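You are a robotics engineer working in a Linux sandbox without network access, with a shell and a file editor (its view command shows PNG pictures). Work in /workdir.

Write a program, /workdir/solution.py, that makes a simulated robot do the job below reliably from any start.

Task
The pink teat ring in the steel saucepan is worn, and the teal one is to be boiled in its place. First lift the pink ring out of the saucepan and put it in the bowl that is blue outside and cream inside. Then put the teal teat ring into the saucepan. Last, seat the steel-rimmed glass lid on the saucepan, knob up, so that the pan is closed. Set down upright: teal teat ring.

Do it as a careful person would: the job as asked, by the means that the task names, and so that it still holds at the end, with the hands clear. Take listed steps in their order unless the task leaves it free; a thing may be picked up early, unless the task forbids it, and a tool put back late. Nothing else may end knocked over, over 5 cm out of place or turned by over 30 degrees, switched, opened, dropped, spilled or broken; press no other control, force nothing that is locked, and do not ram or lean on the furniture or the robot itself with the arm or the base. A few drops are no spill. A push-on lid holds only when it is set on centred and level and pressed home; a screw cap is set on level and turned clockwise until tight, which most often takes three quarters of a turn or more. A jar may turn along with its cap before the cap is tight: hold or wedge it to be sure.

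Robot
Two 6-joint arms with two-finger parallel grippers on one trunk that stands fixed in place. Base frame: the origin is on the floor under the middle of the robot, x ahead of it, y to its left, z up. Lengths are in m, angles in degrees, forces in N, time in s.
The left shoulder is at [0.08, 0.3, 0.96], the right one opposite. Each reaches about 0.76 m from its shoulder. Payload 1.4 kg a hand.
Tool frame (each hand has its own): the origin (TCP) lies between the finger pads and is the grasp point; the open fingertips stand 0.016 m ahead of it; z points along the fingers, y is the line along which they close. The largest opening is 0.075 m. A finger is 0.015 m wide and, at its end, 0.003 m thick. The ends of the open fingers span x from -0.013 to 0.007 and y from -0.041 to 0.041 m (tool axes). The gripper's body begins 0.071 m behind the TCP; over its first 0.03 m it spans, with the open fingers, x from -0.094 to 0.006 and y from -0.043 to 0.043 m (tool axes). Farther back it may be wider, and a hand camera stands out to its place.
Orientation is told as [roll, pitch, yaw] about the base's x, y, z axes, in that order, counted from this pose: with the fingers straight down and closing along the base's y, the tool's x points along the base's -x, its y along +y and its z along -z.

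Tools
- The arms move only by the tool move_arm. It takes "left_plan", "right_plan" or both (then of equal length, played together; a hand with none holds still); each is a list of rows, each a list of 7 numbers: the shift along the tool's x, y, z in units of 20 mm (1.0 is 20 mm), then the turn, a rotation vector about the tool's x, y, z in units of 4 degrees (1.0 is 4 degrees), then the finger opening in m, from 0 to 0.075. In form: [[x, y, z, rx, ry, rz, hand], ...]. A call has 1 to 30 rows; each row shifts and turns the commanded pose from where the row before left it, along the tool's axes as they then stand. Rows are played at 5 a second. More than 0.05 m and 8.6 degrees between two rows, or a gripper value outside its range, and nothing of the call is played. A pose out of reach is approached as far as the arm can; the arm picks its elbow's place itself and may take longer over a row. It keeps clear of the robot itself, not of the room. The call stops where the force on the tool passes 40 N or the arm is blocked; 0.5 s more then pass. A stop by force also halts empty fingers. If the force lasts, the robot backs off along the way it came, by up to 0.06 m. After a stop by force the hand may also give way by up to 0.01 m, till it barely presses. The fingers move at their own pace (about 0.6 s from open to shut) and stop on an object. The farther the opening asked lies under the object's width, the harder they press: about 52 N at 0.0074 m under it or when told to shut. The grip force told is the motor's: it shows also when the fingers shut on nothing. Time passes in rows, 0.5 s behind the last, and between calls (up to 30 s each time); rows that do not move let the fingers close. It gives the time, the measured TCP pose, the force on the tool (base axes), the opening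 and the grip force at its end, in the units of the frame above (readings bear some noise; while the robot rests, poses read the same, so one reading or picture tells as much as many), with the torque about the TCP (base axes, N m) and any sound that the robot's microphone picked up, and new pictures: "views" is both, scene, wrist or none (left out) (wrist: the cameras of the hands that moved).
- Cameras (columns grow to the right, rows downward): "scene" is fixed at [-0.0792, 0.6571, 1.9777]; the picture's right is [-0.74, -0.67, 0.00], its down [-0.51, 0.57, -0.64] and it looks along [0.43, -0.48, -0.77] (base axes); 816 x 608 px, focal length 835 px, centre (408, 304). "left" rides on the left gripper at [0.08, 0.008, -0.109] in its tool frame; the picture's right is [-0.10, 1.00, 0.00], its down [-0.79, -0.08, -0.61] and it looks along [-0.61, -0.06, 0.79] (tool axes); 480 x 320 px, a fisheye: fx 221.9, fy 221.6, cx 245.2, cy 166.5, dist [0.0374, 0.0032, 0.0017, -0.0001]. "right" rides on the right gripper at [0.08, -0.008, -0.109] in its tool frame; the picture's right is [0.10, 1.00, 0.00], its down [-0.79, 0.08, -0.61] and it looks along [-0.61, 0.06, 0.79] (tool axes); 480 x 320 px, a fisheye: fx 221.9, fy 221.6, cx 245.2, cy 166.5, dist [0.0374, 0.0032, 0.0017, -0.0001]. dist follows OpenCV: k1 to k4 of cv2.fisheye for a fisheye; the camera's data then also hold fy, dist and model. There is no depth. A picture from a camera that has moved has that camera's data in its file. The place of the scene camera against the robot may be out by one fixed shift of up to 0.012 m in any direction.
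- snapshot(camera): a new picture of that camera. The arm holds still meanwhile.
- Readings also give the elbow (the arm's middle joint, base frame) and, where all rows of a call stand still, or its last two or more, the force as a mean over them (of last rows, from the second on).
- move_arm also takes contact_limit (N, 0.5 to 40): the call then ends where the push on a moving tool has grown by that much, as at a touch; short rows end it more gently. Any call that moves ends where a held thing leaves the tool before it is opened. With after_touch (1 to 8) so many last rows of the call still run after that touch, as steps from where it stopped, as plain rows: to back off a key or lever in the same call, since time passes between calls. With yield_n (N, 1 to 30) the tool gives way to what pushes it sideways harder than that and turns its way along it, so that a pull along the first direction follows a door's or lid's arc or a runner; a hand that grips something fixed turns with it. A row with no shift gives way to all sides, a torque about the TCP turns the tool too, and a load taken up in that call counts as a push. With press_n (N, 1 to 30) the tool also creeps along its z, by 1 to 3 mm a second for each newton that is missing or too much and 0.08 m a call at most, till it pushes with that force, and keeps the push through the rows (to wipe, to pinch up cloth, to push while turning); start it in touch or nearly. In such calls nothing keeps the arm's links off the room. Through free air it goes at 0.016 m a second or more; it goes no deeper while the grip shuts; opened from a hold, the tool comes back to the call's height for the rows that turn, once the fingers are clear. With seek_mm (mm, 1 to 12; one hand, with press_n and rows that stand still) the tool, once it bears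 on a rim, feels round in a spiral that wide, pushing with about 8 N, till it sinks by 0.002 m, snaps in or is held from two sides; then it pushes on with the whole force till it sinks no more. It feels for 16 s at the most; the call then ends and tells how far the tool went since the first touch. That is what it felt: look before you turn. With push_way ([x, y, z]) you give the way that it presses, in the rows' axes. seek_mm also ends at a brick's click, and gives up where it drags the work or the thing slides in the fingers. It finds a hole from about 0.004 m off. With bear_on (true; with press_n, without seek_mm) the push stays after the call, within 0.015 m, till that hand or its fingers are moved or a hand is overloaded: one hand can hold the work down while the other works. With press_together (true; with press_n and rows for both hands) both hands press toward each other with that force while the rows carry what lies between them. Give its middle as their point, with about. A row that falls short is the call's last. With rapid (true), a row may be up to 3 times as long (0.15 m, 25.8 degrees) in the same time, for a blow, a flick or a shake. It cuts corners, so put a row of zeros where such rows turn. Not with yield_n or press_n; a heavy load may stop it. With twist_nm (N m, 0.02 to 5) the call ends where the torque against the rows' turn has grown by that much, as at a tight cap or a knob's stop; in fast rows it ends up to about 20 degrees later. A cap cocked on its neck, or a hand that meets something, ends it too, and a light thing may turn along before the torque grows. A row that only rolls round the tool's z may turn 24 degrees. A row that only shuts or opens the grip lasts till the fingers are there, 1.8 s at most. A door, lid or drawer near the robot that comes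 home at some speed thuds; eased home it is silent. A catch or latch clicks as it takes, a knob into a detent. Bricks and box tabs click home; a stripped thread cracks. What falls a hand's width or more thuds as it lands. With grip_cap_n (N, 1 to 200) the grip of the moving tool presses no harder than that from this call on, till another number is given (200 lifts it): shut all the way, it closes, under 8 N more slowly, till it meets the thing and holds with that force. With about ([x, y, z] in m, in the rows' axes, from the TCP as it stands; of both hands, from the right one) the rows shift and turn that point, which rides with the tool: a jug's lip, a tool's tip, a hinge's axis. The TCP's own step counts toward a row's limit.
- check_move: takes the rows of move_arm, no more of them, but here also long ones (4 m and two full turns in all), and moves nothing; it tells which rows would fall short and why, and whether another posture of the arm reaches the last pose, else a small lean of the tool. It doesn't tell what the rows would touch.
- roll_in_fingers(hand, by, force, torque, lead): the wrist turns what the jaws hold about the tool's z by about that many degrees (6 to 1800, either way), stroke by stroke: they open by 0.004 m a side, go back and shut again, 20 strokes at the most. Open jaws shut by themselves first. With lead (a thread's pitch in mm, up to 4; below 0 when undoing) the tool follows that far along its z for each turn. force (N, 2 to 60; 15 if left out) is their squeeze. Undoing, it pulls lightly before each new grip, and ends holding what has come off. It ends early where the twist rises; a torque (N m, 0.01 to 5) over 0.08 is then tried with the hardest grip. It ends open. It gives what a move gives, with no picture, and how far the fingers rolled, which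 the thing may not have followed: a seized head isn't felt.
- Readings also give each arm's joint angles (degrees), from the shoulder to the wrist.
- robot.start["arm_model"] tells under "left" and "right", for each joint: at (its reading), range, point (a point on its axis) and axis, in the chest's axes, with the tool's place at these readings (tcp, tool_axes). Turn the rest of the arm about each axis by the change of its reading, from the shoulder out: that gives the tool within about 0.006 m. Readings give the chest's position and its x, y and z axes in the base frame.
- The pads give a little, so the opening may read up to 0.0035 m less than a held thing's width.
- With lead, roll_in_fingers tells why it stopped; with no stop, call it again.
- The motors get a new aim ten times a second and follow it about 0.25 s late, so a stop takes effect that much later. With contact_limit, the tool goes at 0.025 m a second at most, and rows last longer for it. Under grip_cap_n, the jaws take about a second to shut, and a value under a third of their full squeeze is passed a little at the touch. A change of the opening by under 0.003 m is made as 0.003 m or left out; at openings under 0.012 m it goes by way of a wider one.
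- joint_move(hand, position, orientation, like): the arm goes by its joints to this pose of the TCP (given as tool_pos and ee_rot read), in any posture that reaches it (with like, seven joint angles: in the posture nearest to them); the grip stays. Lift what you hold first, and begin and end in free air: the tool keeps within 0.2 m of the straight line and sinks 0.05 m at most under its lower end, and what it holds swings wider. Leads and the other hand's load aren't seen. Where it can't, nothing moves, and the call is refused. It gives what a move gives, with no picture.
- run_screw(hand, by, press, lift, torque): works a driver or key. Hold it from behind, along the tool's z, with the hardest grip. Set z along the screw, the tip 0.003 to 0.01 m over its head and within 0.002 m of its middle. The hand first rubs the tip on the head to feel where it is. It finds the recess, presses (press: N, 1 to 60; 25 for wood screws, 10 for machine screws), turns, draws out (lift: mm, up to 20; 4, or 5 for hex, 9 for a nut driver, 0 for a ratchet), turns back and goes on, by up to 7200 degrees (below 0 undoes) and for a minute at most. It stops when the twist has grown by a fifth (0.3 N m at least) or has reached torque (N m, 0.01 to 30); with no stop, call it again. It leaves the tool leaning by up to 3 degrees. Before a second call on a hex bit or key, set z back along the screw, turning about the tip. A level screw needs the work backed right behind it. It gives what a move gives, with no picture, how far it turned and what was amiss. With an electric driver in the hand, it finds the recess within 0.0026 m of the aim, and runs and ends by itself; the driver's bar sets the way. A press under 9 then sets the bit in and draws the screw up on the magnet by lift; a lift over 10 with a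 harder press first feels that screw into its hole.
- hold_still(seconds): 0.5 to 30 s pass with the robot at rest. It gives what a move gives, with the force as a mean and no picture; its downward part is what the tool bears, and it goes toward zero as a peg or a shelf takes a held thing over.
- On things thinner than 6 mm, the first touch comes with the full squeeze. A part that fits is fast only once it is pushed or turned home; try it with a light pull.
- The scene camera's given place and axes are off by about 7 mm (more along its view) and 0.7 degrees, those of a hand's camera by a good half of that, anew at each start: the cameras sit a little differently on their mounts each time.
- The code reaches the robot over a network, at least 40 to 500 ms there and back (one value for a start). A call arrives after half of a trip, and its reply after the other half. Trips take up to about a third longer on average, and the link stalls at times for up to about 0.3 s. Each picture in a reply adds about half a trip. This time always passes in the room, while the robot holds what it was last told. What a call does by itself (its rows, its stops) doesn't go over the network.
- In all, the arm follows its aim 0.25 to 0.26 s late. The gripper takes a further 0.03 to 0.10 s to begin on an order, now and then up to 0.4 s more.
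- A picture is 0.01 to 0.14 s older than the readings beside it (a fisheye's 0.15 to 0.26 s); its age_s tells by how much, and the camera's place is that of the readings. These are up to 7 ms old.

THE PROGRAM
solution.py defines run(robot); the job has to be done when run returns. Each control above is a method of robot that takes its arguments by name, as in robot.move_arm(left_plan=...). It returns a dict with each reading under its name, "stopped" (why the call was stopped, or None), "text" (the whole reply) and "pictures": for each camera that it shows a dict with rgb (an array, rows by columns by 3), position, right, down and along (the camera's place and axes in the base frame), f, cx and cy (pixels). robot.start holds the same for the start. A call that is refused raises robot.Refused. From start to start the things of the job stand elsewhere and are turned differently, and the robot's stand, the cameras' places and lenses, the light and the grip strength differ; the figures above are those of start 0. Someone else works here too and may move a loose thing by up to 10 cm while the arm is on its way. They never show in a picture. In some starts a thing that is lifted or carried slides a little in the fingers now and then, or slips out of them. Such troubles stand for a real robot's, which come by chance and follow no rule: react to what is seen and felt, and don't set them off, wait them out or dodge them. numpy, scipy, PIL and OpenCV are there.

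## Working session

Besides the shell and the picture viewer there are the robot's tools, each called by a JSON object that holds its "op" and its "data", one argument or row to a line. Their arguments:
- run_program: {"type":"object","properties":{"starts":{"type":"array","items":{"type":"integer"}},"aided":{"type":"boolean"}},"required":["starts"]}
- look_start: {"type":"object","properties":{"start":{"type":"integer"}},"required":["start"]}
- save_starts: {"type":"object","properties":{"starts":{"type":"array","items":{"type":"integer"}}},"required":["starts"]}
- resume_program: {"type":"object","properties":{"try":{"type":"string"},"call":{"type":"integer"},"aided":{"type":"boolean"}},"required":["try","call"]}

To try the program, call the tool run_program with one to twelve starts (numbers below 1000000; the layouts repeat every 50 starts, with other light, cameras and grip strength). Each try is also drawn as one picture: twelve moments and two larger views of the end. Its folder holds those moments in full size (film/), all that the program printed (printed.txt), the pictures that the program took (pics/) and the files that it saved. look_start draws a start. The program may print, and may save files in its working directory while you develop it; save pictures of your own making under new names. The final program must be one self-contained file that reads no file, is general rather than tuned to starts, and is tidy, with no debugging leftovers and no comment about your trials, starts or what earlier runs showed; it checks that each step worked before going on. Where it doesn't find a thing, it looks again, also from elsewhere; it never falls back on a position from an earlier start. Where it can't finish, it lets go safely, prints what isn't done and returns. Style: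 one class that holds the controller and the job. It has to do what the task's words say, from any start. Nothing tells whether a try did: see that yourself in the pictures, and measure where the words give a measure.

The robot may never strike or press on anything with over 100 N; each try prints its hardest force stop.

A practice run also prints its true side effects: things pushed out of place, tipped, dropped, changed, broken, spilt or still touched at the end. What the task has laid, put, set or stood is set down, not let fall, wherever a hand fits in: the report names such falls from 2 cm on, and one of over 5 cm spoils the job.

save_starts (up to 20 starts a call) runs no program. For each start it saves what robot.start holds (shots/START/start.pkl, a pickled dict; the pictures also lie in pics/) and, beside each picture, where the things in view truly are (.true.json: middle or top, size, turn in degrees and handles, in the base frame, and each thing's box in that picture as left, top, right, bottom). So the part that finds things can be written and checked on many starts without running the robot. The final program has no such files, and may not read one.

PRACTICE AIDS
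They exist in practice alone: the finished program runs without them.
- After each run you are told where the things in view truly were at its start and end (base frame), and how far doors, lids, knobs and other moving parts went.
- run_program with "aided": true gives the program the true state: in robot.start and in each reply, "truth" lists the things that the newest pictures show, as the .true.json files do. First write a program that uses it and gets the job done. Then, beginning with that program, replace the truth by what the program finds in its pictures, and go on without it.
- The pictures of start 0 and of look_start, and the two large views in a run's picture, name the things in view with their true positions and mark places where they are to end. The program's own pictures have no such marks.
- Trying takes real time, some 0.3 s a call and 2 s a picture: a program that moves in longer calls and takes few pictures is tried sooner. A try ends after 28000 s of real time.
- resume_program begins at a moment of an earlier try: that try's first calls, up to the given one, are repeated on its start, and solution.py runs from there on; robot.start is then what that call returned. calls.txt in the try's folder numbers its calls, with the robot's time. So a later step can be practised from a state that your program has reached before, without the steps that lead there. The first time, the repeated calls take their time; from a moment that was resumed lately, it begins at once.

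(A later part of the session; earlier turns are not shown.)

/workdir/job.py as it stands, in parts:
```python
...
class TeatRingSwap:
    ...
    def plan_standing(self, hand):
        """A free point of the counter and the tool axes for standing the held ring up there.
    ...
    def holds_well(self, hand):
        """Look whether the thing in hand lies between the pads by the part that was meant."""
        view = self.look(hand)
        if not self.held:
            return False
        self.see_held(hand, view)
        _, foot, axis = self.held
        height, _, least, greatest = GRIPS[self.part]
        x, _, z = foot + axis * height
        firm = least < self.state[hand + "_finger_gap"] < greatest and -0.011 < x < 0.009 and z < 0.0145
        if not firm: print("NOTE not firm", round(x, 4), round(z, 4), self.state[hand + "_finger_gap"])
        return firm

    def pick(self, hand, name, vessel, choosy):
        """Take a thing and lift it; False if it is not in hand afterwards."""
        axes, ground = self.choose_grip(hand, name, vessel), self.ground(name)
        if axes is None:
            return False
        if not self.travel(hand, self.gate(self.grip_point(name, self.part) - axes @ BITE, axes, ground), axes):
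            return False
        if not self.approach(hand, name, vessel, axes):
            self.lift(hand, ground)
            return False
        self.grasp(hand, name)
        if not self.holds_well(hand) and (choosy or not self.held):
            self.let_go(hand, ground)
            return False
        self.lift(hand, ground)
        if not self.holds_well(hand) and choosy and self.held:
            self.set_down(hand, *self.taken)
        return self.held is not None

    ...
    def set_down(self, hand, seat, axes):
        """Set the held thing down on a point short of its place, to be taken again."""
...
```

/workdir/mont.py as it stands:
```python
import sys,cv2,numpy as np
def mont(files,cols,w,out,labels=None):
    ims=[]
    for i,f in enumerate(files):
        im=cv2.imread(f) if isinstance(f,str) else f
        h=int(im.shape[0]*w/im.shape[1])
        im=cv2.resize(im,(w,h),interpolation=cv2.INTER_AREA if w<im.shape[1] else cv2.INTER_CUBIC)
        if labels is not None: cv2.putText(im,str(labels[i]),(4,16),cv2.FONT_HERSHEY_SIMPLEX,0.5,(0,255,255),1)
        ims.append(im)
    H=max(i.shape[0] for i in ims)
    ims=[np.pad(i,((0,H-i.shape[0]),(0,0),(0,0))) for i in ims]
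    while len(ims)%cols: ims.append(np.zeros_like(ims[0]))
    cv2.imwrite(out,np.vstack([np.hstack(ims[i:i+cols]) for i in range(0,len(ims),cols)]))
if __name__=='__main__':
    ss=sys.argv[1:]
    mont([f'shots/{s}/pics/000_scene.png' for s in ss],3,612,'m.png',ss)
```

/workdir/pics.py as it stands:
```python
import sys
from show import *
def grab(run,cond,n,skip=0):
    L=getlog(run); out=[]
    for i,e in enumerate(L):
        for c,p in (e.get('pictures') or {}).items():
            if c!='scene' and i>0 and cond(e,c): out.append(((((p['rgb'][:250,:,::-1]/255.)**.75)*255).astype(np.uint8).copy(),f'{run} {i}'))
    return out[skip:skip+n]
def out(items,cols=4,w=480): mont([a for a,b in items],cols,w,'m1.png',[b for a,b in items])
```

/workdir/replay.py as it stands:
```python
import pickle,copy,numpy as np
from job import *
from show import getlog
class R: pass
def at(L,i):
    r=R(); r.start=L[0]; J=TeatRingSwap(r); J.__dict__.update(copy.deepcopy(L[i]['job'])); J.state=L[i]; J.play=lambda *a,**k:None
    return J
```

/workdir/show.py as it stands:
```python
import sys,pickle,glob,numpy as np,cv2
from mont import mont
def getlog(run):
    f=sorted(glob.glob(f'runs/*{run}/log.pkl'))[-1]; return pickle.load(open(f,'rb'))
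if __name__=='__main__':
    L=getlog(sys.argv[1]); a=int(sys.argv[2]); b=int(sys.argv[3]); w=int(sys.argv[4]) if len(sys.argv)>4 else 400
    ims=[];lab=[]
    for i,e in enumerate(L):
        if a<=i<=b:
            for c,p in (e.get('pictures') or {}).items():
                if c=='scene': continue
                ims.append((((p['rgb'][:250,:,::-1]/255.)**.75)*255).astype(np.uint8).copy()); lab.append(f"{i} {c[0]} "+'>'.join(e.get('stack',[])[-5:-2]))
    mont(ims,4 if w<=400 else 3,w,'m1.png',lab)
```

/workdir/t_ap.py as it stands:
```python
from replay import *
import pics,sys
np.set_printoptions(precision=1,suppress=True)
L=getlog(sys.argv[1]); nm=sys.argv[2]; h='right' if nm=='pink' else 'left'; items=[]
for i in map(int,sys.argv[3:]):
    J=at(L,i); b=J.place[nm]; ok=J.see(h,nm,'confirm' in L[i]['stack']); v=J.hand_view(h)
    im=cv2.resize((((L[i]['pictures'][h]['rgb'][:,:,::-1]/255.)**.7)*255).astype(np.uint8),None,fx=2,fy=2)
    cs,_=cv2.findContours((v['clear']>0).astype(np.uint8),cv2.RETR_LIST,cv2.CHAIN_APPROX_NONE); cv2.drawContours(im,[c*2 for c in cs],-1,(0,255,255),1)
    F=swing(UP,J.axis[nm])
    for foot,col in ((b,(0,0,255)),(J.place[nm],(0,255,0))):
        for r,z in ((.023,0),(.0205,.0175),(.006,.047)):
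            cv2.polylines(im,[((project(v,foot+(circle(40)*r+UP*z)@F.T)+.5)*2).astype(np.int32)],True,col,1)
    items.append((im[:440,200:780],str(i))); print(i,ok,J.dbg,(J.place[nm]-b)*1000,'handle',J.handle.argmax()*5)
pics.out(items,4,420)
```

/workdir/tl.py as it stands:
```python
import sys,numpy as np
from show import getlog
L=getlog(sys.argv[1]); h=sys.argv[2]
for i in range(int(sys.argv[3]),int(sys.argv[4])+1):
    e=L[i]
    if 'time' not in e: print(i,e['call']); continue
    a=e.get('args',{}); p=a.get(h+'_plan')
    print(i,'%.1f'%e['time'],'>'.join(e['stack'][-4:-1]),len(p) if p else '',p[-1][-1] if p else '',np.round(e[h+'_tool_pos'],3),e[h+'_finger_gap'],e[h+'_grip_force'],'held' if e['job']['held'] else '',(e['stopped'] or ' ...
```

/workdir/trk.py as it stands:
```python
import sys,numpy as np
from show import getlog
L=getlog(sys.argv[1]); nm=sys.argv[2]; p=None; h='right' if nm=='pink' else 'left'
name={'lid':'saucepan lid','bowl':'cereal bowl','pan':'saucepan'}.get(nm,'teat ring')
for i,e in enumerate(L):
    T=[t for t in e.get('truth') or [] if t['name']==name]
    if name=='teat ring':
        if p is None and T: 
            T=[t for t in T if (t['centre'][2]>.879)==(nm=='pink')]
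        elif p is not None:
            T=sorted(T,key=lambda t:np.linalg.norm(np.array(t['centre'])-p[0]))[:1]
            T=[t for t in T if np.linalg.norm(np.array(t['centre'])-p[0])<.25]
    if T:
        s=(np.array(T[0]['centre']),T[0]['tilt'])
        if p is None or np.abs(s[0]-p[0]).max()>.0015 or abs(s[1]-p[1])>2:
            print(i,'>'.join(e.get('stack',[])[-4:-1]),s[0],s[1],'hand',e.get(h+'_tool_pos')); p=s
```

```bash
cd /workdir && python tl.py 021_start400 left 58 72; python trk.py 021_start400 teal | head -40; python t_ap.py 021_start400 teal 60 62 64 66 ; cp m1.png m2.png; python show.py 021_start400 66 70
```

```text
58 92.7 confirm>see>look 1 0.045 [0.617 0.242 1.045] 0.0451 0.0   
59 93.9 confirm>see>look 1 0.045 [0.617 0.242 1.045] 0.0451 0.1   
60 97.0 pick>travel>move 10 0.045 [0.729 0.22  1.042] 0.0451 0.2   
61 98.8 pick>approach>move 5 0.045 [0.744 0.22  0.98 ] 0.0451 0.0   
62 99.7 approach>see>look 1 0.045 [0.744 0.22  0.98 ] 0.0451 0.1   
63 101.5 pick>approach>move 3 0.045 [0.762 0.218 0.95 ] 0.0451 0.2   
64 102.5 approach>see>look 1 0.045 [0.763 0.218 0.95 ] 0.0451 0.1   
65 103.8 pick>approach>move 2 0.045 [0.781 0.218 0.932] 0.0451 0.1   
66 104.7 approach>see>look 1 0.045 [0.781 0.218 0.933] 0.0451 0.1   
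67 106.1 pick>approach>move 2 0.045 [0.797 0.217 0.913] 0.0451 0.0   
68 107.0 approach>see>look 1 0.045 [0.797 0.217 0.912] 0.0451 0.0   
69 110.8 pick>grasp>set_grip 3 0.0 [0.802 0.217 0.92 ] 0.0 40.1  stopped in row 1 (left hand):  
70 111.7 pick>holds_well>look 1 0.0 [0.802 0.217 0.921] 0.0 39.9 held  
71 113.5 pick>let_go>set_grip 3 0.045 [0.802 0.217 0.922] 0.0451 0.2   
72 116.1 let_go>lift>move 9 0.045 [0.745 0.222 1.032] 0.0451 0.0   
0  [0.802 0.216 0.876] 0 hand [0.3982, 0.2997, 0.8852]
69 pick>grasp>set_grip [0.805 0.207 0.876] 0 hand [0.8015, 0.2174, 0.9204]
112 pick>approach>move [0.808 0.207 0.876] 0 hand [0.8039, 0.2093, 0.9336]
120 pick>grasp>set_grip [0.809 0.203 0.877] 2 hand [0.8062, 0.209, 0.9165]
122 pick>let_go>set_grip [0.809 0.201 0.876] 0 hand [0.8066, 0.2088, 0.9205]
141 pick>grasp>set_grip [0.81  0.196 0.877] 2 hand [0.8057, 0.2039, 0.9135]
142 pick>holds_well>look [0.81  0.197 0.88 ] 11 hand [0.8063, 0.2062, 0.9169]
143 pick>let_go>set_grip [0.813 0.183 0.876] 0 hand [0.8077, 0.2067, 0.9209]
160 pick>grasp>set_grip [0.816 0.185 0.878] 5 hand [0.804, 0.1814, 0.9154]
162 pick>let_go>set_grip [0.825 0.198 0.876] 0 hand [0.8048, 0.1814, 0.9218]Traceback (most recent call last):
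  File "/workdir/t_ap.py", line 6, in <module>
    J=at(L,i); b=J.place[nm]; ok=J.see(h,nm,'confirm' in L[i]['stack']); v=J.hand_view(h)
                                 ~~~~~^^^^^^^^^^^^^^^^^^^^^^^^^^^^^^^^^
  File "/workdir/job.py", line 659, in see
    view = self.look(hand)
  File "/workdir/job.py", line 316, in look
    return self.hand_view(hand)
           ~~~~~~~~~~~~~~^^^^^^
  File "/workdir/job.py", line 319, in hand_view
    view = self.make_view(self.state["pictures"][hand])
                          ~~~~~~~~~~~~~~~~~~~~~~^^^^^^
KeyError: 'left'
```

```bash
cd /workdir && python tl.py 021_start350 left 108 116; python trk.py 021_start350 lid | head -40; cat trk.py
```

```text
108 153.9 approach>see>look 1 0.075 [0.604 0.317 0.928] 0.0747 0.0   
109 155.3 pick>approach>move 2 0.075 [0.616 0.317 0.91 ] 0.0747 0.1   
110 156.1 approach>see>look 1 0.075 [0.616 0.317 0.91 ] 0.0747 0.0   
111 158.7 pick>grasp>set_grip 3 0.0 [0.619 0.317 0.911] 0.04 35.5   
112 159.5 pick>holds_well>look 1 0.0 [0.619 0.317 0.911] 0.04 34.9 held  
113 162.2 pick>lift>move 9 0.0 [0.604 0.316 0.998] 0.0 25.7 held stopped in row 7 (left hand):  
114 163.3 pick>lift>move 3 0.0 [0.604 0.316 0.998] 0.0 25.9 held  
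115 164.1 pick>holds_well>look 1 0.0 [0.604 0.316 0.998] 0.0 26.0   
116 165.7 close_pan>transfer>set_grip 3 0.075 [0.604 0.316 0.996] 0.075 0.1   
0  [0.62  0.315 0.879] 0 hand [0.3985, 0.299, 0.8849]
113 pick>lift>move [0.607 0.315 0.879] 0 hand [0.6042, 0.3156, 0.9983]
133 pick>lift>move [0.596 0.315 0.879] 0 hand [0.602, 0.3159, 1.0403]
153 pick>lift>move [0.587 0.318 0.879] 0 hand [0.5943, 0.3168, 1.0176]
173 pick>lift>move [0.578 0.319 0.989] 3 hand [0.5769, 0.3199, 1.0218]
175 put>lower>move [0.552 0.087 1.011] 2 hand [0.5466, 0.083, 1.0451]
177 lower>touch_down>move [0.548 0.081 0.977] 3 hand [0.5436, 0.0771, 1.0126]
178 lower>touch_down>move [0.55  0.08  0.989] 2 hand [0.545, 0.0762, 1.0232]
179 lower>touch_down>move [0.55  0.079 0.968] 2 hand [0.5453, 0.0757, 1.0028]
180 put>let_go>set_grip [0.551 0.08  0.965] 0 hand [0.5482, 0.0742, 1.0038]
import sys,numpy as np
from show import getlog
L=getlog(sys.argv[1]); nm=sys.argv[2]; p=None; h='right' if nm=='pink' else 'left'
name={'lid':'saucepan lid','bowl':'cereal bowl','pan':'saucepan'}.get(nm,'teat ring')
for i,e in enumerate(L):
    T=[t for t in e.get('truth') or [] if t['name']==name]
    if name=='teat ring':
        if p is None and T: 
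            T=[t for t in T if (t['centre'][2]>.879)==(nm=='pink')]
        elif p is not None:
            T=sorted(T,key=lambda t:np.linalg.norm(np.array(t['centre'])-p[0]))[:1]
            T=[t for t in T if np.linalg.norm(np.array(t['centre'])-p[0])<.25]
    if T:
        s=(np.array(T[0]['centre']),T[0]['tilt'])
        if p is None or np.abs(s[0]-p[0]).max()>.0015 or abs(s[1]-p[1])>2:
            print(i,'>'.join(e.get('stack',[])[-4:-1]),s[0],s[1],'hand',e.get(h+'_tool_pos')); p=s
```

```bash
cd /workdir && cat kin2.py; python - <<'E'
from show import getlog
import numpy as np
L=getlog('021_start400')
for i in list(range(61,73))+list(range(115,124))+list(range(137,145)):
    e=L[i]; print(i,e['stack'][-2],e['time'],e['left_tool_pos'],e['left_ee_rot'],e['left_joint angles'],e['left_force'],e['left_finger_gap'])
print(L[69]['text'][:1500])
E
```

```text
import sys,numpy as np,copy
from kin import *
def calib(L,h):
    m=L[0]['arm_model'][h]; E=[e for e in L if h+'_joint angles' in e][::4]
    def mk(x):
        n=copy.deepcopy(m); n['point']=np.array(m['point'])+x[:21].reshape(7,3); n['tcp']=np.array(m['tcp'])+x[21:24]
        n['at']=np.array(m['at'])+x[24:31]*100; n['tool_axes']=(turn(x[31:34])@np.array(m['tool_axes']).T).T; return n
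    def f(x):
        n=mk(x); r=[]
        for e in E:
            p,A=fk(n,e[h+'_joint angles']); q,B=rd(e,h); r+=[*(p-q),*(Rotation.from_matrix(A.T@B).as_rotvec()*.1)]
        return np.r_[r,x*.01]
    s=least_squares(f,np.zeros(34),max_nfev=10); print('rms mm',np.sqrt((s.fun**2).mean())*1000, 'before',np.sqrt((f(np.zeros(34))**2).mean())*1000); return mk(s.x)
if __name__=='__main__':
    L=getlog(sys.argv[1]); h=sys.argv[2]; m=calib(L,h); C=commanded(L,h); np.set_printoptions(suppress=True,linewidth=200,precision=2)
    pq=None
    for i in range(int(sys.argv[3]),int(sys.argv[4])):
        e=L[i]
        if e['stack'][-2]=='look' or 'time' not in e: continue
        q=np.array(e[h+'_joint angles']); qc=ik(m,*C[i],q); k=[0,1,3,4,5,6]
        if pq is not None: print(i,e['stack'][-3][:5],'q',q[[1,3,4]],'dq',(q-p0)[[1,3,4]],'dcmd',np.round(qc-pq,1)[[1,3,4]],'lag',np.round(q-qc,1)[k],'off',np.round((rd(e,h)[0]-C[i][0])*1000).astype(int),e[h+'_force'])
        pq=qc; p0=q
61 move 98.8 [0.7439, 0.2201, 0.9804] [-63.2, -46.2, 64.1] [3.9, 50.0, 0.0, 63.4, -5.2, 88.1, 39.9] [-7.7, 0.4, 0.5] 0.0451
62 look 99.7 [0.744, 0.2196, 0.9797] [-63.1, -46.2, 64.0] [3.9, 50.1, 0.0, 63.4, -5.2, 88.1, 39.9] [-2.9, -0.2, 2.0] 0.0451
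63 move 101.5 [0.762, 0.2177, 0.9496] [-62.8, -46.1, 63.8] [4.0, 57.2, 0.0, 57.0, -5.7, 88.1, 39.9] [-16.0, 1.4, -0.7] 0.0451
64 look 102.5 [0.7628, 0.2185, 0.9498] [-62.9, -46.1, 63.9] [3.9, 57.2, 0.0, 56.9, -5.7, 88.1, 39.9] [-8.6, 0.9, 0.7] 0.0451
65 move 103.8 [0.7812, 0.218, 0.9315] [-63.4, -46.3, 64.3] [3.8, 64.4, 0.0, 47.7, -4.0, 88.1, 39.9] [-17.6, 1.0, 0.2] 0.0451
66 look 104.7 [0.7813, 0.2176, 0.9326] [-63.6, -46.3, 64.4] [3.9, 64.5, 0.0, 47.4, -4.0, 88.1, 39.9] [-10.2, 0.9, 0.1] 0.0451
67 move 106.1 [0.7969, 0.217, 0.9126] [-63.6, -46.3, 64.5] [3.8, 72.7, 0.0, 35.7, -0.5, 88.1, 39.9] [-15.9, 0.4, 0.2] 0.0451
68 look 107.0 [0.7968, 0.2171, 0.9123] [-63.5, -46.3, 64.4] [3.8, 72.7, 0.0, 35.7, -0.4, 88.1, 39.9] [-15.8, 0.5, 1.0] 0.0451
69 set_grip 110.8 [0.8015, 0.2174, 0.9204] [-66.3, -46.3, 66.6] [3.7, 73.4, 0.0, 34.1, -1.4, 88.1, 40.6] [-8.2, 1.0, -1.1] 0.0
70 look 111.7 [0.8015, 0.2174, 0.9206] [-66.3, -46.4, 66.7] [3.7, 73.4, 0.0, 34.1, -1.4, 88.1, 40.6] [-5.4, 0.7, -0.1] 0.0
71 set_grip 113.5 [0.8017, 0.2173, 0.922] [-66.3, -46.4, 66.7] [3.7, 73.5, 0.0, 33.6, -1.0, 88.1, 40.6] [3.7, -1.0, -0.3] 0.0451
72 move 116.1 [0.7451, 0.2224, 1.0317] [-65.6, -46.2, 66.2] [3.6, 48.1, 0.0, 56.6, 1.9, 88.0, 40.5] [8.1, -1.2, 0.4] 0.0451
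115 look 178.5 [0.8014, 0.2093, 0.9089] [-63.2, -45.9, 63.7] [4.4, 76.9, 0.0, 27.7, 3.7, 88.2, 40.3] [5.1, -1.1, 0.0] 0.0451
116 move 179.7 [0.8038, 0.2091, 0.9115] [-65.1, -46.4, 65.2] [4.4, 77.1, 0.0, 28.1, 1.8, 88.3, 40.3] [1.8, -0.2, 0.8] 0.0451
117 look 180.6 [0.8038, 0.2091, 0.9115] [-65.1, -46.4, 65.2] [4.4, 77.1, 0.0, 28.1, 1.8, 88.3, 40.3] [5.0, -0.4, -0.1] 0.0451
118 move 181.7 [0.8046, 0.2089, 0.913] [-65.8, -46.5, 65.6] [4.4, 76.8, 0.0, 28.7, 0.9, 88.2, 40.3] [-9.0, 0.5, 0.3] 0.0451
119 look 182.7 [0.8046, 0.2089, 0.9133] [-65.8, -46.6, 65.7] [4.4, 76.8, 0.0, 28.6, 0.9, 88.2, 40.3] [-7.8, 1.0, 0.2] 0.0451
120 set_grip 186.4 [0.8062, 0.209, 0.9165] [-66.9, -46.8, 66.7] [4.4, 77.0, 0.0, 28.2, 0.4, 88.4, 40.4] [-2.6, 0.4, -1.0] 0.0121
121 look 187.4 [0.8063, 0.209, 0.9166] [-66.9, -46.8, 66.7] [4.4, 77.0, 0.0, 28.2, 0.4, 88.4, 40.4] [-3.1, 0.5, -0.6] 0.0121
122 set_grip 189.2 [0.8066, 0.2088, 0.9205] [-67.2, -46.9, 67.0] [4.5, 76.8, 0.0, 27.9, 0.6, 88.5, 40.4] [-8.6, 1.0, 0.2] 0.0451
123 move 191.7 [0.7507, 0.215, 1.0318] [-66.5, -46.7, 66.5] [4.3, 49.7, 0.0, 54.3, 1.8, 88.5, 40.4] [10.6, -0.8, 1.5] 0.0451
137 move 212.9 [0.805, 0.2041, 0.9213] [-71.1, -42.7, 70.4] [4.5, 74.3, 0.0, 34.7, -5.2, 88.1, 45.2] [-17.3, 0.4, 0.7] 0.0451
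138 look 213.8 [0.8051, 0.2043, 0.9167] [-70.2, -42.5, 69.8] [4.5, 75.2, 0.0, 33.3, -4.0, 88.1, 45.2] [-11.3, 1.0, 0.7] 0.0451
139 move 215.0 [0.8036, 0.2051, 0.9118] [-68.7, -42.3, 69.0] [4.5, 75.3, 0.0, 33.3, -2.9, 88.2, 45.2] [-12.2, 1.0, 0.1] 0.0451
140 look 216.0 [0.8035, 0.2046, 0.912] [-68.7, -42.3, 68.9] [4.5, 75.2, 0.0, 33.3, -2.9, 88.2, 45.2] [-9.4, 0.6, 0.6] 0.0451
141 set_grip 219.7 [0.8057, 0.2039, 0.9135] [-70.0, -42.0, 70.0] [4.6, 75.8, 0.0, 32.6, -3.8, 88.3, 45.8] [-0.4, 0.8, 0.4] 0.0143
142 look 220.6 [0.8063, 0.2062, 0.9169] [-70.2, -42.0, 70.2] [4.4, 75.6, 0.0, 32.3, -3.4, 88.2, 45.8] [-14.0, 2.2, 1.1] 0.0125
143 set_grip 222.8 [0.8077, 0.2067, 0.9209] [-71.1, -42.2, 71.1] [4.4, 75.7, 0.0, 31.9, -3.8, 88.5, 45.8] [6.0, 0.0, -0.3] 0.0447
144 move 225.3 [0.751, 0.212, 1.0173] [-67.3, -41.3, 68.6] [4.3, 50.4, 0.0, 56.1, 0.4, 88.4, 45.9] [4.6, -1.2, -1.8] 0.0447
time: 110.8
left_tool_pos: [0.8015, 0.2174, 0.9204]
left_ee_rot: [-66.3, -46.3, 66.6]
left_force: [-8.2, 1.0, -1.1]
left_mean force: [-6.26, 0.13, 0.73]
left_wrist_torque: [0.04, -0.05, 0.02]
left_finger_gap: 0.0
left_grip_force: 40.1
left_joint angles: [3.7, 73.4, 0.0, 34.1, -1.4, 88.1, 40.6]
left_elbow: [0.3321, 0.282, 1.0359]
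right_tool_pos: [0.2631, -0.3299, 1.0502]
right_ee_rot: [1.4, -23.2, -8.8]
right_force: [-0.3, -0.1, -0.4]
right_mean force: [1.38, 0.51, 1.09]
right_wrist_torque: [0.02, -0.02, -0.02]
right_finger_gap: 0.0447
right_grip_force: 0.1
right_joint angles: [-9.6, -23.7, 0.0, 107.4, 73.1, 88.2, -0.8]
right_elbow: [-0.0251, -0.2858, 1.2019]
left joints allow a turn about the tool's z of: [160.0, -70.0]
chest position: [-0.0002, -0.0002, 0.96]
chest axes: [[1.0, 0.0, 0.0], [0.0, 1.0, 0.0], [0.0, 0.0, 1.0]]
stopped in row 1 (left hand): the held thing left the tool; the commanded pose is now the measured one
```

```bash
cd /workdir && sed -n 1,60p kin.py; python kin2.py 021_start400 left 60 73; python kin2.py 021_start400 left 108 123 | tail -n +2
```

```text
import numpy as np
from job import *
from show import getlog
def model(L,h):
    m=L[0]['arm_model'][h]; return m
def fk(m,q):
    T=np.eye(4)
    for at,p,ax,a in zip(m['at'],m['point'],m['axis'],q):
        R=turn(np.array(ax)*np.radians(a-at)); p=np.array(p)
        X=np.eye(4); X[:3,:3]=R; X[:3,3]=p-R@p; T=T@X
    return T[:3,:3]@m['tcp']+T[:3,3]+[0,0,.96], T[:3,:3]@np.array(m['tool_axes']).T
def ik(m,p,A,q0):
    q0=np.array(q0,float); idx=[i for i in range(len(q0)) if i!=2] if len(q0)==7 else list(range(6))
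    def f(x):
        q=q0.copy(); q[idx]=x; a,B=fk(m,q); return np.r_[(a-p)*5,Rotation.from_matrix(A.T@B).as_rotvec()]
    q=q0.copy(); q[idx]=least_squares(f,q0[idx]).x; return q
def rd(e,h): return np.array(e[h+'_tool_pos']),Rotation.from_euler("xyz",e[h+"_ee_rot"],degrees=True).as_matrix()@FINGERS_DOWN
def commanded(L,h):
    p,A=rd(L[0],h); out=[(p,A)]
    for e in L[1:]:
        for r in e['args'].get(h+'_plan',[]):
            p=p+A@np.array(r[:3])*.02; A=A@turn(np.radians(np.array(r[3:6])*4))
        if e.get('stopped') and h+'_plan' in e['args']: p,A=rd(e,h)
        out.append((p,A))
    return out
if __name__=='__main__':
    import sys
    L=getlog(sys.argv[1]); h=sys.argv[2]; m=model(L,h); C=commanded(L,h); np.set_printoptions(suppress=True,linewidth=200,precision=2)
    pq=None
    for i in range(int(sys.argv[3]),int(sys.argv[4])):
        e=L[i]
        if e['stack'][-2]=='look' or 'time' not in e: continue
        q=np.array(e[h+'_joint angles']); qc=ik(m,*C[i],q); qm=ik(m,*rd(e,h),q); k=[0,1,3,4,5,6]
        if pq is not None: print(i,e['stack'][-3][:5],'dcmd',np.round(qc-pq,1)[k],'lag',np.round(qm-qc,1)[k],'off',np.round((rd(e,h)[0]-C[i][0])*1000).astype(int))
        pq=qc
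rms mm 0.19713599925614417 before 0.21116534895481176
61 appro q [50.  63.4 -5.2] dq [  5.6   4.5 -10.5] dcmd [  5.7   4.6 -10.3] lag [ 0.1 -0.9  0.   0.2 -0.2 -0.5] off [-1 -1 10] [-7.7, 0.4, 0.5]
63 appro q [57.2 57.  -5.7] dq [ 7.2 -6.4 -0.5] dcmd [ 7.2 -7.2 -0. ] lag [ 0.2 -0.9  0.8 -0.3 -0.2 -0.5] off [-2 -2  6] [-16.0, 1.4, -0.7]
65 appro q [64.4 47.7 -4. ] dq [ 7.2 -9.3  1.7] dcmd [ 7.4 -9.6  2.2] lag [ 0.  -1.1  1.1 -0.8 -0.2 -0.4] off [ 0 -1  8] [-17.6, 1.0, 0.2]
67 appro q [72.7 35.7 -0.5] dq [  8.3 -12.    3.5] dcmd [  8.2 -11.9   3.7] lag [ 0.2 -1.   1.1 -1.1 -0.  -0.4] off [ 0 -2  8] [-15.9, 0.4, 0.2]
69 grasp q [73.4 34.1 -1.4] dq [ 0.7 -1.6 -0.9] dcmd [-0.3 -0.5 -1.9] lag [-0.  -0.   0.  -0.   0.1 -0. ] off [0 0 0] [-8.2, 1.0, -1.1]
71 let_g q [73.5 33.6 -1. ] dq [ 0.1 -0.5  0.4] dcmd [-0.  0. -0.] lag [-0.   0.1 -0.5  0.4  0.1 -0. ] off [0 0 2] [3.7, -1.0, -0.3]
72 lift q [48.1 56.6  1.9] dq [-25.4  23.    2.9] dcmd [-26.7  23.7   3. ] lag [ 0.2  1.4 -1.2  0.3  0.3 -0. ] off [ 4 -2 -7] [8.1, -1.2, 0.4]
110 appro q [65.7 45.2 -2.8] dq [ 7.5 -6.7 -0.6] dcmd [ 7.7 -6.6 -1.1] lag [ 0.2 -0.9  0.4 -0.  -0.1 -0.2] off [-1 -3  8] [-16.8, 2.3, 0.6]
112 appro q [74.5 29.6  1.2] dq [  8.8 -15.6   4. ] dcmd [ 10.  -15.8   5.8] lag [ 0.  -2.1  0.6 -1.8 -0.2 -0.3] off [ 3 -1 29] [-5.7, 0.0, 0.7]
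114 nudge q [76.5 27.8  3.8] dq [ 2.  -1.8  2.6] dcmd [ 0.  -0.  -0.2] lag [ 0.1 -0.1 -1.2  1.  -0.2 -0.3] off [ 0 -1  8] [-12.3, 1.1, 0.7]
116 nudge q [77.1 28.1  1.8] dq [ 0.6  0.3 -2. ] dcmd [ 0.1 -0.2 -1.8] lag [ 0.   0.4 -0.7  0.8 -0.1 -0.3] off [-1 -1 -1] [1.8, -0.2, 0.8]
118 nudge q [76.8 28.7  0.9] dq [-0.3  0.6 -0.9] dcmd [ 0.  -0.  -0.8] lag [-0.1  0.1 -0.   0.7 -0.3 -0.3] off [-1  0 -3] [-9.0, 0.5, 0.3]
120 grasp q [77.  28.2  0.4] dq [ 0.2 -0.5 -0.5] dcmd [ 0. -0.  0.] lag [-0.1  0.3 -0.5  0.2 -0.1 -0.2] off [0 0 0] [-2.6, 0.4, -1.0]
122 let_g q [76.8 27.9  0.6] dq [-0.2 -0.3  0.2] dcmd [-0.  0. -0.] lag [ 0.   0.1 -0.8  0.4  0.  -0.2] off [1 0 4] [-8.6, 1.0, 0.2]
```

```bash
cd /workdir && python t_ap.py 021_start400 teal 62 64 66 68 70 119 121 140
```

```text
62 True 1.1536559876047963 [1.  0.9 3.6] handle 0
64 True 1.1594972966288764 [0.1 1.1 0.9] handle 0
66 True 1.1993502128980074 [ 4.8  1.8 -0. ] handle 0
68 True 1.1805442115541183 [-0.7 -0.5  1.4] handle 0
  held not seen
70 True 1.1444419097072878 [ 9.2 -9.4  0. ] handle 0
119 True 1.1749772963497318 [ 1.  -0.  -0.5] handle 0
  held not seenTraceback (most recent call last):
  File "/workdir/t_ap.py", line 13, in <module>
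    items.append((im[:440,200:780],str(i))); print(i,ok,J.dbg,(J.place[nm]-b)*1000,'handle',J.handle.argmax()*5)
                                                        ^^^^^
AttributeError: 'TeatRingSwap' object has no attribute 'dbg'
```

View /workdir/m1.png

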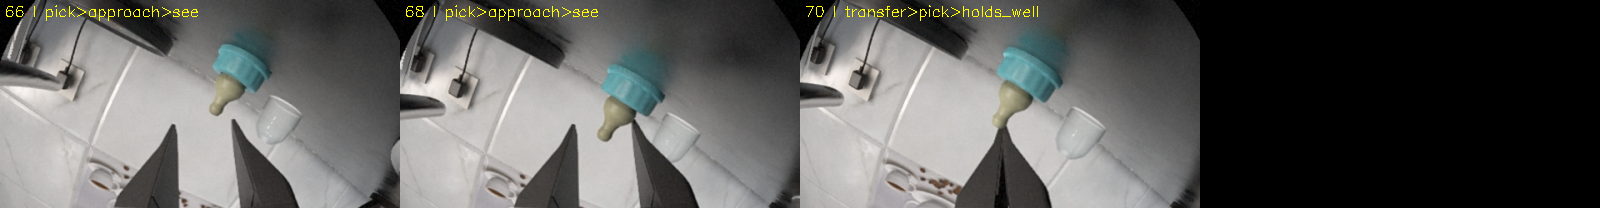

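```bash
cd /workdir && sed -i "s/J=at(L,i); b=J.place\[nm\]/J=at(L,i); J.dbg=0; b=J.place[nm]/" t_ap.py && python t_ap.py 021_start400 teal 62 64 66 68 113 115 119 140
```

```text
62 True 1.1536559876047963 [1.  0.9 3.6] handle 0
64 True 1.1594972966288764 [0.1 1.1 0.9] handle 0
66 True 1.1993502128980074 [ 4.8  1.8 -0. ] handle 0
68 True 1.1805442115541183 [-0.7 -0.5  1.4] handle 0
113 True 1.170565848906739 [4.4 0.1 5.1] handle 0
115 True 1.1920233745738373 [ 1.8 -0.4 -2.4] handle 0
119 True 1.1749772963497318 [ 1.  -0.  -0.5] handle 0
140 False 0 [0. 0. 0.] handle 0
```

View /workdir/m1.png

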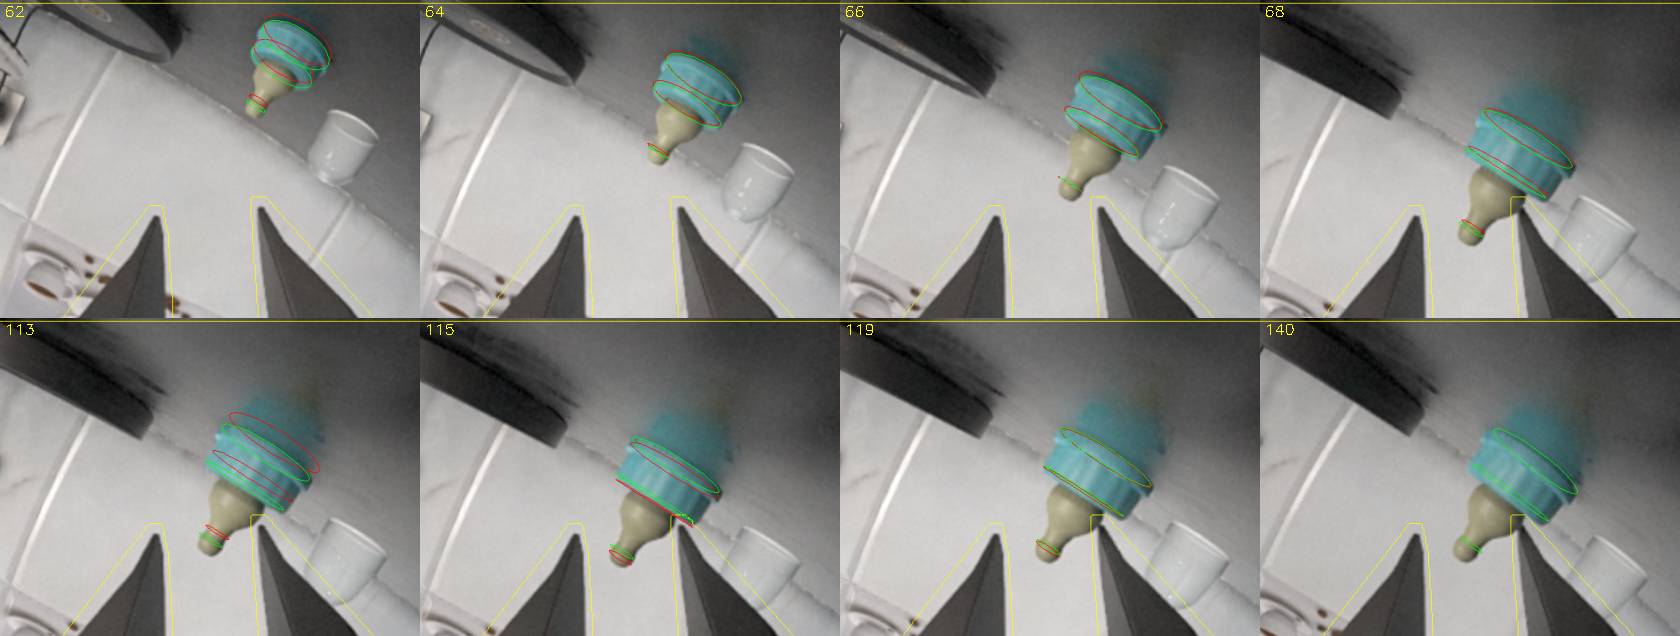

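```bash
cd /workdir && python - <<'E'
s=open('job.py').read()
s=s.replace('''        x, _, z = foot + axis * height
        firm =''','''        x, _, z = foot + axis * height
        greatest += 0.008 * max(abs(axis[1]) - 0.2, 0) / 0.6  # pads that cross a part aslant stay wider
        firm =''')
s=s.replace('''        if not self.holds_well(hand) and choosy and self.held:
            self.set_down(hand, *self.taken)''','''        if not self.holds_well(hand) and choosy and self.held:
            self.set_down(hand, *(self.plan_standing(hand) if name == "teal" else self.taken))''')
open('job.py','w').write(s)
E
grep -n "greatest" job.py
```

```text
78:# and the least and greatest gap of fingers that have shut on that very part.
981:        height, _, least, greatest = GRIPS[self.part]
983:        greatest += 0.008 * max(abs(axis[1]) - 0.2, 0) / 0.6  # pads that cross a part aslant stay wider
984:        firm = least < self.state[hand + "_finger_gap"] < greatest and -0.011 < x < 0.009 and z < 0.0145
```

{"op": "run_program", "data": {
  "starts": [400,450,500,550,387,437,388,363],
  "aided": true
}}

```text
start 400: the program ran to its end; ended at 239 s after 129 calls; force stops 0; side effects: teat ring tipped; teat ring is still touched; teat ring was dropped, not set down; teat ring was let fall 9 cm into its place; picture: runs/022_start400/film.png
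truly, at the start (base frame, m): teat ring middle [0.55, 0.08, 0.881], turned -90.0 degrees; cereal bowl middle [0.507, -0.217, 0.884], turned 0.0 degrees; teat ring middle [0.802, 0.216, 0.876], turned -11.0 degrees; saucepan middle [0.633, 0.08, 0.899], turned 0.0 degrees; saucepan lid middle [0.62, 0.315, 0.879], turned -136.0 degrees; top drawer middle [0.599, 0.247, 0.706], slid to 0.0 (shut 0.0, open 0.38); kitchen scale tare button middle [0.682, -0.329, 0.869], slid to -0.0 (shut 0.0, open 0.002); teat cover middle [0.687, 0.633, 0.875], turned -90.0 degrees; pan cupboard left door middle [0.419, -0.236, 0.454], turned to 0.0 degrees (shut 0.0, open 100.0)
truly, at the end (base frame, m): teat ring middle [0.5, -0.219, 0.884], turned -117.0 degrees; cereal bowl middle [0.507, -0.217, 0.884], turned 0.0 degrees; teat ring middle [0.506, 0.056, 1.015], turned 144.0 degrees; saucepan middle [0.633, 0.08, 0.899], turned 0.0 degrees; saucepan lid middle [0.62, 0.315, 0.879], turned -136.0 degrees; top drawer middle [0.599, 0.247, 0.706], slid to 0.0 (shut 0.0, open 0.38); kettle base middle [0.91, 0.06, 0.861], turned -90.0 degrees; measuring jug middle [0.88, -0.147, 0.922], turned -90.0 degrees; spare teat cover middle [0.85, 0.3, 0.875], turned -90.0 degrees
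truly, parts that move: top drawer slides from 0 (shut) to 380 (open) mm: 0 at the start, 0 to 0 on the way, 0 at the end; kitchen scale tare button slides from 0 (shut) to 2 (open) mm: -0 at the start, -0 to -0 on the way, -0 at the end; pan cupboard left door turns from 0 (shut) to 100 (open) degrees: 0 at the start, 0 to 0 on the way, 0 at the end; microwave door turns from 0 (shut) to 100 (open) degrees: 0 at the start, 0 to 0 on the way, 0 at the end; kettle switch turns from 0 (shut) to 14 (open) degrees: 0 at the start, 0 to 0 on the way, 0 at the end; middle drawer slides from 0 (shut) to 380 (open) mm: 0 at the start, 0 to 0 on the way, 0 at the end

start 450: the program ran to its end; ended at 184 s after 110 calls; force stops 0; side effects: none; picture: runs/022_start450/film.png
truly, at the start (base frame, m): teat ring middle [0.55, 0.08, 0.881], turned -90.0 degrees; cereal bowl middle [0.507, -0.217, 0.884], turned 0.0 degrees; teat ring middle [0.802, 0.216, 0.876], turned -11.0 degrees; saucepan middle [0.633, 0.08, 0.899], turned 0.0 degrees; saucepan lid middle [0.62, 0.315, 0.879], turned -136.0 degrees; top drawer middle [0.599, 0.247, 0.706], slid to 0.0 (shut 0.0, open 0.38); kitchen scale tare button middle [0.682, -0.329, 0.869], slid to -0.0 (shut 0.0, open 0.002); teat cover middle [0.687, 0.633, 0.875], turned -90.0 degrees; pan cupboard left door middle [0.419, -0.236, 0.454], turned to 0.0 degrees (shut 0.0, open 100.0)
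truly, at the end (base frame, m): teat ring middle [0.499, -0.218, 0.884], turned -118.0 degrees; cereal bowl middle [0.507, -0.217, 0.884], turned 0.0 degrees; teat ring middle [0.542, 0.087, 0.881], turned -44.0 degrees; saucepan middle [0.633, 0.08, 0.899], turned 0.0 degrees; saucepan lid middle [0.549, 0.08, 0.965], turned -163.0 degrees
truly, parts that move: top drawer slides from 0 (shut) to 380 (open) mm: 0 at the start, 0 to 0 on the way, 0 at the end; kitchen scale tare button slides from 0 (shut) to 2 (open) mm: -0 at the start, -0 to -0 on the way, -0 at the end; pan cupboard left door turns from 0 (shut) to 100 (open) degrees: 0 at the start, 0 to 0 on the way, 0 at the end; microwave door turns from 0 (shut) to 100 (open) degrees: 0 at the start, 0 to 0 on the way, 0 at the end; kettle switch turns from 0 (shut) to 14 (open) degrees: 0 at the start, 0 to 0 on the way, 0 at the end; middle drawer slides from 0 (shut) to 380 (open) mm: 0 at the start, 0 to 0 on the way, 0 at the end

start 500: the program ran to its end; ended at 218 s after 147 calls; force stops 0; side effects: none; picture: runs/022_start500/film.png
truly, at the start (base frame, m): teat ring middle [0.55, 0.08, 0.881], turned -90.0 degrees; cereal bowl middle [0.507, -0.217, 0.884], turned 0.0 degrees; teat ring middle [0.802, 0.216, 0.876], turned -11.0 degrees; saucepan middle [0.633, 0.08, 0.899], turned 0.0 degrees; saucepan lid middle [0.62, 0.315, 0.879], turned -136.0 degrees; top drawer middle [0.599, 0.247, 0.706], slid to 0.0 (shut 0.0, open 0.38); kitchen scale tare button middle [0.682, -0.329, 0.869], slid to -0.0 (shut 0.0, open 0.002); teat cover middle [0.687, 0.633, 0.875], turned -90.0 degrees; pan cupboard left door middle [0.419, -0.236, 0.454], turned to 0.0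 degrees (shut 0.0, open 100.0)
truly, at the end (base frame, m): teat ring middle [0.504, -0.216, 0.884], turned -117.0 degrees; cereal bowl middle [0.507, -0.217, 0.884], turned 0.0 degrees; teat ring middle [0.545, 0.085, 0.881], turned -39.0 degrees; saucepan middle [0.633, 0.08, 0.899], turned 0.0 degrees; saucepan lid middle [0.551, 0.08, 0.966], turned -162.0 degrees
truly, parts that move: top drawer slides from 0 (shut) to 380 (open) mm: 0 at the start, 0 to 0 on the way, 0 at the end; kitchen scale tare button slides from 0 (shut) to 2 (open) mm: -0 at the start, -0 to -0 on the way, -0 at the end; pan cupboard left door turns from 0 (shut) to 100 (open) degrees: 0 at the start, 0 to 0 on the way, 0 at the end; microwave door turns from 0 (shut) to 100 (open) degrees: 0 at the start, 0 to 0 on the way, 0 at the end; kettle switch turns from 0 (shut) to 14 (open) degrees: 0 at the start, 0 to 0 on the way, 0 at the end; middle drawer slides from 0 (shut) to 380 (open) mm: 0 at the start, 0 to 0 on the way, 0 at the end

start 550: the program ran to its end; ended at 239 s after 148 calls; force stops 0; side effects: none; picture: runs/022_start550/film.png
truly, at the start (base frame, m): teat ring middle [0.55, 0.08, 0.881], turned -90.0 degrees; cereal bowl middle [0.507, -0.217, 0.884], turned 0.0 degrees; teat ring middle [0.802, 0.216, 0.876], turned -11.0 degrees; saucepan middle [0.633, 0.08, 0.899], turned 0.0 degrees; saucepan lid middle [0.62, 0.315, 0.879], turned -136.0 degrees; top drawer middle [0.599, 0.247, 0.706], slid to 0.0 (shut 0.0, open 0.38); kitchen scale tare button middle [0.682, -0.329, 0.869], slid to -0.0 (shut 0.0, open 0.002); teat cover middle [0.687, 0.633, 0.875], turned -90.0 degrees; pan cupboard left door middle [0.419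, -0.236, 0.454], turned to 0.0 degrees (shut 0.0, open 100.0)
truly, at the end (base frame, m): teat ring middle [0.504, -0.217, 0.884], turned -117.0 degrees; cereal bowl middle [0.507, -0.217, 0.884], turned 0.0 degrees; teat ring middle [0.545, 0.085, 0.881], turned -45.0 degrees; saucepan middle [0.633, 0.08, 0.899], turned 0.0 degrees; saucepan lid middle [0.551, 0.08, 0.965], turned -169.0 degrees
truly, parts that move: top drawer slides from 0 (shut) to 380 (open) mm: 0 at the start, 0 to 0 on the way, 0 at the end; kitchen scale tare button slides from 0 (shut) to 2 (open) mm: -0 at the start, -0 to -0 on the way, -0 at the end; pan cupboard left door turns from 0 (shut) to 100 (open) degrees: 0 at the start, 0 to 0 on the way, 0 at the end; microwave door turns from 0 (shut) to 100 (open) degrees: 0 at the start, 0 to 0 on the way, 0 at the end; kettle switch turns from 0 (shut) to 14 (open) degrees: 0 at the start, 0 to 0 on the way, 0 at the end; middle drawer slides from 0 (shut) to 380 (open) mm: 0 at the start, 0 to 0 on the way, 0 at the end; kettle lid turns from 0 (shut) to 85 (open) degrees: -0 at the start, -0 to -0 on the way, -0 at the end

start 387: the program ran to its end; ended at 161 s after 111 calls; force stops 0; side effects: none; picture: runs/022_start387/film.png
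truly, at the start (base frame, m): teat ring middle [0.55, -0.02, 0.881], turned -90.0 degrees; cereal bowl middle [0.514, -0.356, 0.884], turned 70.0 degrees; teat ring middle [0.781, 0.13, 0.876], turned 52.0 degrees; saucepan middle [0.633, -0.02, 0.899], turned 0.0 degrees; saucepan lid middle [0.564, 0.289, 0.879], turned 49.0 degrees; top drawer middle [0.599, 0.147, 0.706], slid to 0.0 (shut 0.0, open 0.38); teat cover middle [0.687, 0.533, 0.875], turned -90.0 degrees; kitchen scale tare button middle [0.682, -0.429, 0.869], slid to -0.0 (shut 0.0, open 0.002); pan cupboard left door middle [0.419, -0.336, 0.454], turned to 0.0 degrees (shut 0.0, open 100.0)
truly, at the end (base frame, m): teat ring middle [0.512, -0.354, 0.884], turned -128.0 degrees; cereal bowl middle [0.514, -0.356, 0.884], turned 70.0 degrees; teat ring middle [0.539, -0.013, 0.881], turned 39.0 degrees; saucepan middle [0.633, -0.02, 0.899], turned 0.0 degrees; saucepan lid middle [0.55, -0.021, 0.966], turned 16.0 degrees
truly, parts that move: top drawer slides from 0 (shut) to 380 (open) mm: 0 at the start, 0 to 0 on the way, 0 at the end; kitchen scale tare button slides from 0 (shut) to 2 (open) mm: -0 at the start, -0 to -0 on the way, -0 at the end; pan cupboard left door turns from 0 (shut) to 100 (open) degrees: 0 at the start, 0 to 0 on the way, 0 at the end; microwave door turns from 0 (shut) to 100 (open) degrees: 0 at the start, 0 to 0 on the way, 0 at the end; kettle switch turns from 0 (shut) to 14 (open) degrees: 0 at the start, 0 to 0 on the way, 0 at the end; kettle lid turns from 0 (shut) to 85 (open) degrees: -0 at the start, -0 to -0 on the way, -0 at the end

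start 437: the program ran to its end; ended at 172 s after 115 calls; force stops 0; side effects: none; picture: runs/022_start437/film.png
truly, at the start (base frame, m): teat ring middle [0.55, -0.02, 0.881], turned -90.0 degrees; cereal bowl middle [0.514, -0.356, 0.884], turned 70.0 degrees; teat ring middle [0.781, 0.13, 0.876], turned 52.0 degrees; saucepan middle [0.633, -0.02, 0.899], turned 0.0 degrees; saucepan lid middle [0.564, 0.289, 0.879], turned 49.0 degrees; top drawer middle [0.599, 0.147, 0.706], slid to 0.0 (shut 0.0, open 0.38); teat cover middle [0.687, 0.533, 0.875], turned -90.0 degrees; kitchen scale tare button middle [0.682, -0.429, 0.869], slid to -0.0 (shut 0.0, open 0.002); pan cupboard left door middle [0.419, -0.336, 0.454], turned to 0.0 degrees (shut 0.0, open 100.0)
truly, at the end (base frame, m): teat ring middle [0.511, -0.356, 0.884], turned -125.0 degrees; cereal bowl middle [0.514, -0.356, 0.884], turned 70.0 degrees; teat ring middle [0.549, -0.016, 0.881], turned 37.0 degrees; saucepan middle [0.633, -0.02, 0.899], turned 0.0 degrees; saucepan lid middle [0.55, -0.019, 0.965], turned 13.0 degrees
truly, parts that move: top drawer slides from 0 (shut) to 380 (open) mm: 0 at the start, 0 to 0 on the way, 0 at the end; kitchen scale tare button slides from 0 (shut) to 2 (open) mm: -0 at the start, -0 to -0 on the way, -0 at the end; pan cupboard left door turns from 0 (shut) to 100 (open) degrees: 0 at the start, 0 to 0 on the way, 0 at the end; microwave door turns from 0 (shut) to 100 (open) degrees: 0 at the start, 0 to 0 on the way, 0 at the end; kettle switch turns from 0 (shut) to 14 (open) degrees: 0 at the start, 0 to 0 on the way, 0 at the end; kettle lid turns from 0 (shut) to 85 (open) degrees: -0 at the start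, -0 to -0 on the way, -0 at the end

start 388: the program ran to its end; ended at 171 s after 117 calls; force stops 0; side effects: none; picture: runs/022_start388/film.png
truly, at the start (base frame, m): teat ring middle [0.55, 0.08, 0.881], turned -90.0 degrees; cereal bowl middle [0.519, -0.155, 0.884], turned 132.0 degrees; teat ring middle [0.787, 0.214, 0.876], turned 8.0 degrees; saucepan middle [0.633, 0.08, 0.899], turned 0.0 degrees; saucepan lid middle [0.524, 0.434, 0.879], turned 104.0 degrees; top drawer middle [0.599, 0.247, 0.706], slid to 0.0 (shut 0.0, open 0.38); kitchen scale tare button middle [0.682, -0.329, 0.869], slid to -0.0 (shut 0.0, open 0.002); kitchen scale middle [0.765, -0.27, 0.859], turned -87.0 degrees; pan cupboard left door middle [0.419, -0.236, 0.454], turned to 0.0 degrees (shut 0.0, open 100.0); microwave door middle [0.718, -0.584, 0.991], turned to 0.0 degrees (shut 0.0, open 100.0); teat cover middle [0.687, 0.633, 0.875], turned -90.0 degrees
truly, at the end (base frame, m): teat ring middle [0.515, -0.158, 0.884], turned -111.0 degrees; cereal bowl middle [0.519, -0.155, 0.884], turned 132.0 degrees; teat ring middle [0.548, 0.081, 0.881], turned -2.0 degrees; saucepan middle [0.633, 0.08, 0.899], turned 0.0 degrees; saucepan lid middle [0.55, 0.08, 0.965], turned 59.0 degrees
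truly, parts that move: top drawer slides from 0 (shut) to 380 (open) mm: 0 at the start, 0 to 0 on the way, 0 at the end; kitchen scale tare button slides from 0 (shut) to 2 (open) mm: -0 at the start, -0 to -0 on the way, -0 at the end; pan cupboard left door turns from 0 (shut) to 100 (open) degrees: 0 at the start, 0 to 0 on the way, 0 at the end; microwave door turns from 0 (shut) to 100 (open) degrees: 0 at the start, 0 to 0 on the way, 0 at the end; kettle switch turns from 0 (shut) to 14 (open) degrees: 0 at the start, 0 to 0 on the way, 0 at the end; kettle lid turns from 0 (shut) to 85 (open) degrees: -0 at the start, -0 to -0 on the way, -0 at the end

start 363: the program ran to its end; ended at 210 s after 130 calls; force stops 0; side effects: none; picture: runs/022_start363/film.png
truly, at the start (base frame, m): teat ring middle [0.55, 0.03, 0.881], turned -90.0 degrees; cereal bowl middle [0.541, -0.344, 0.884], turned -93.0 degrees; teat ring middle [0.782, 0.23, 0.876], turned -57.0 degrees; saucepan middle [0.633, 0.03, 0.899], turned 0.0 degrees; saucepan lid middle [0.548, 0.348, 0.879], turned 71.0 degrees; top drawer middle [0.599, 0.197, 0.706], slid to 0.0 (shut 0.0, open 0.38); kitchen scale tare button middle [0.682, -0.379, 0.869], slid to -0.0 (shut 0.0, open 0.002); kitchen scale middle [0.765, -0.32, 0.859], turned -87.0 degrees; teat cover middle [0.687, 0.583, 0.875], turned -90.0 degrees; pan cupboard left door middle [0.419, -0.286, 0.454], turned to 0.0 degrees (shut 0.0, open 100.0)
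truly, at the end (base frame, m): teat ring middle [0.538, -0.344, 0.884], turned -130.0 degrees; cereal bowl middle [0.541, -0.344, 0.884], turned -93.0 degrees; teat ring middle [0.537, 0.03, 0.881], turned -55.0 degrees; saucepan middle [0.633, 0.03, 0.899], turned 0.0 degrees; saucepan lid middle [0.551, 0.03, 0.965], turned 44.0 degrees
truly, parts that move: top drawer slides from 0 (shut) to 380 (open) mm: 0 at the start, 0 to 0 on the way, 0 at the end; kitchen scale tare button slides from 0 (shut) to 2 (open) mm: -0 at the start, -0 to -0 on the way, -0 at the end; pan cupboard left door turns from 0 (shut) to 100 (open) degrees: 0 at the start, 0 to 0 on the way, 0 at the end; microwave door turns from 0 (shut) to 100 (open) degrees: 0 at the start, 0 to 0 on the way, 0 at the end; kettle switch turns from 0 (shut) to 14 (open) degrees: 0 at the start, 0 to 0 on the way, 0 at the end; kettle lid turns from 0 (shut) to 85 (open) degrees: -0 at the start, -0 to -0 on the way, -0 at the end; middle drawer slides from 0 (shut) to 380 (open) mm: 0 at the start, 0 to 0 on the way, 0 at the end
```

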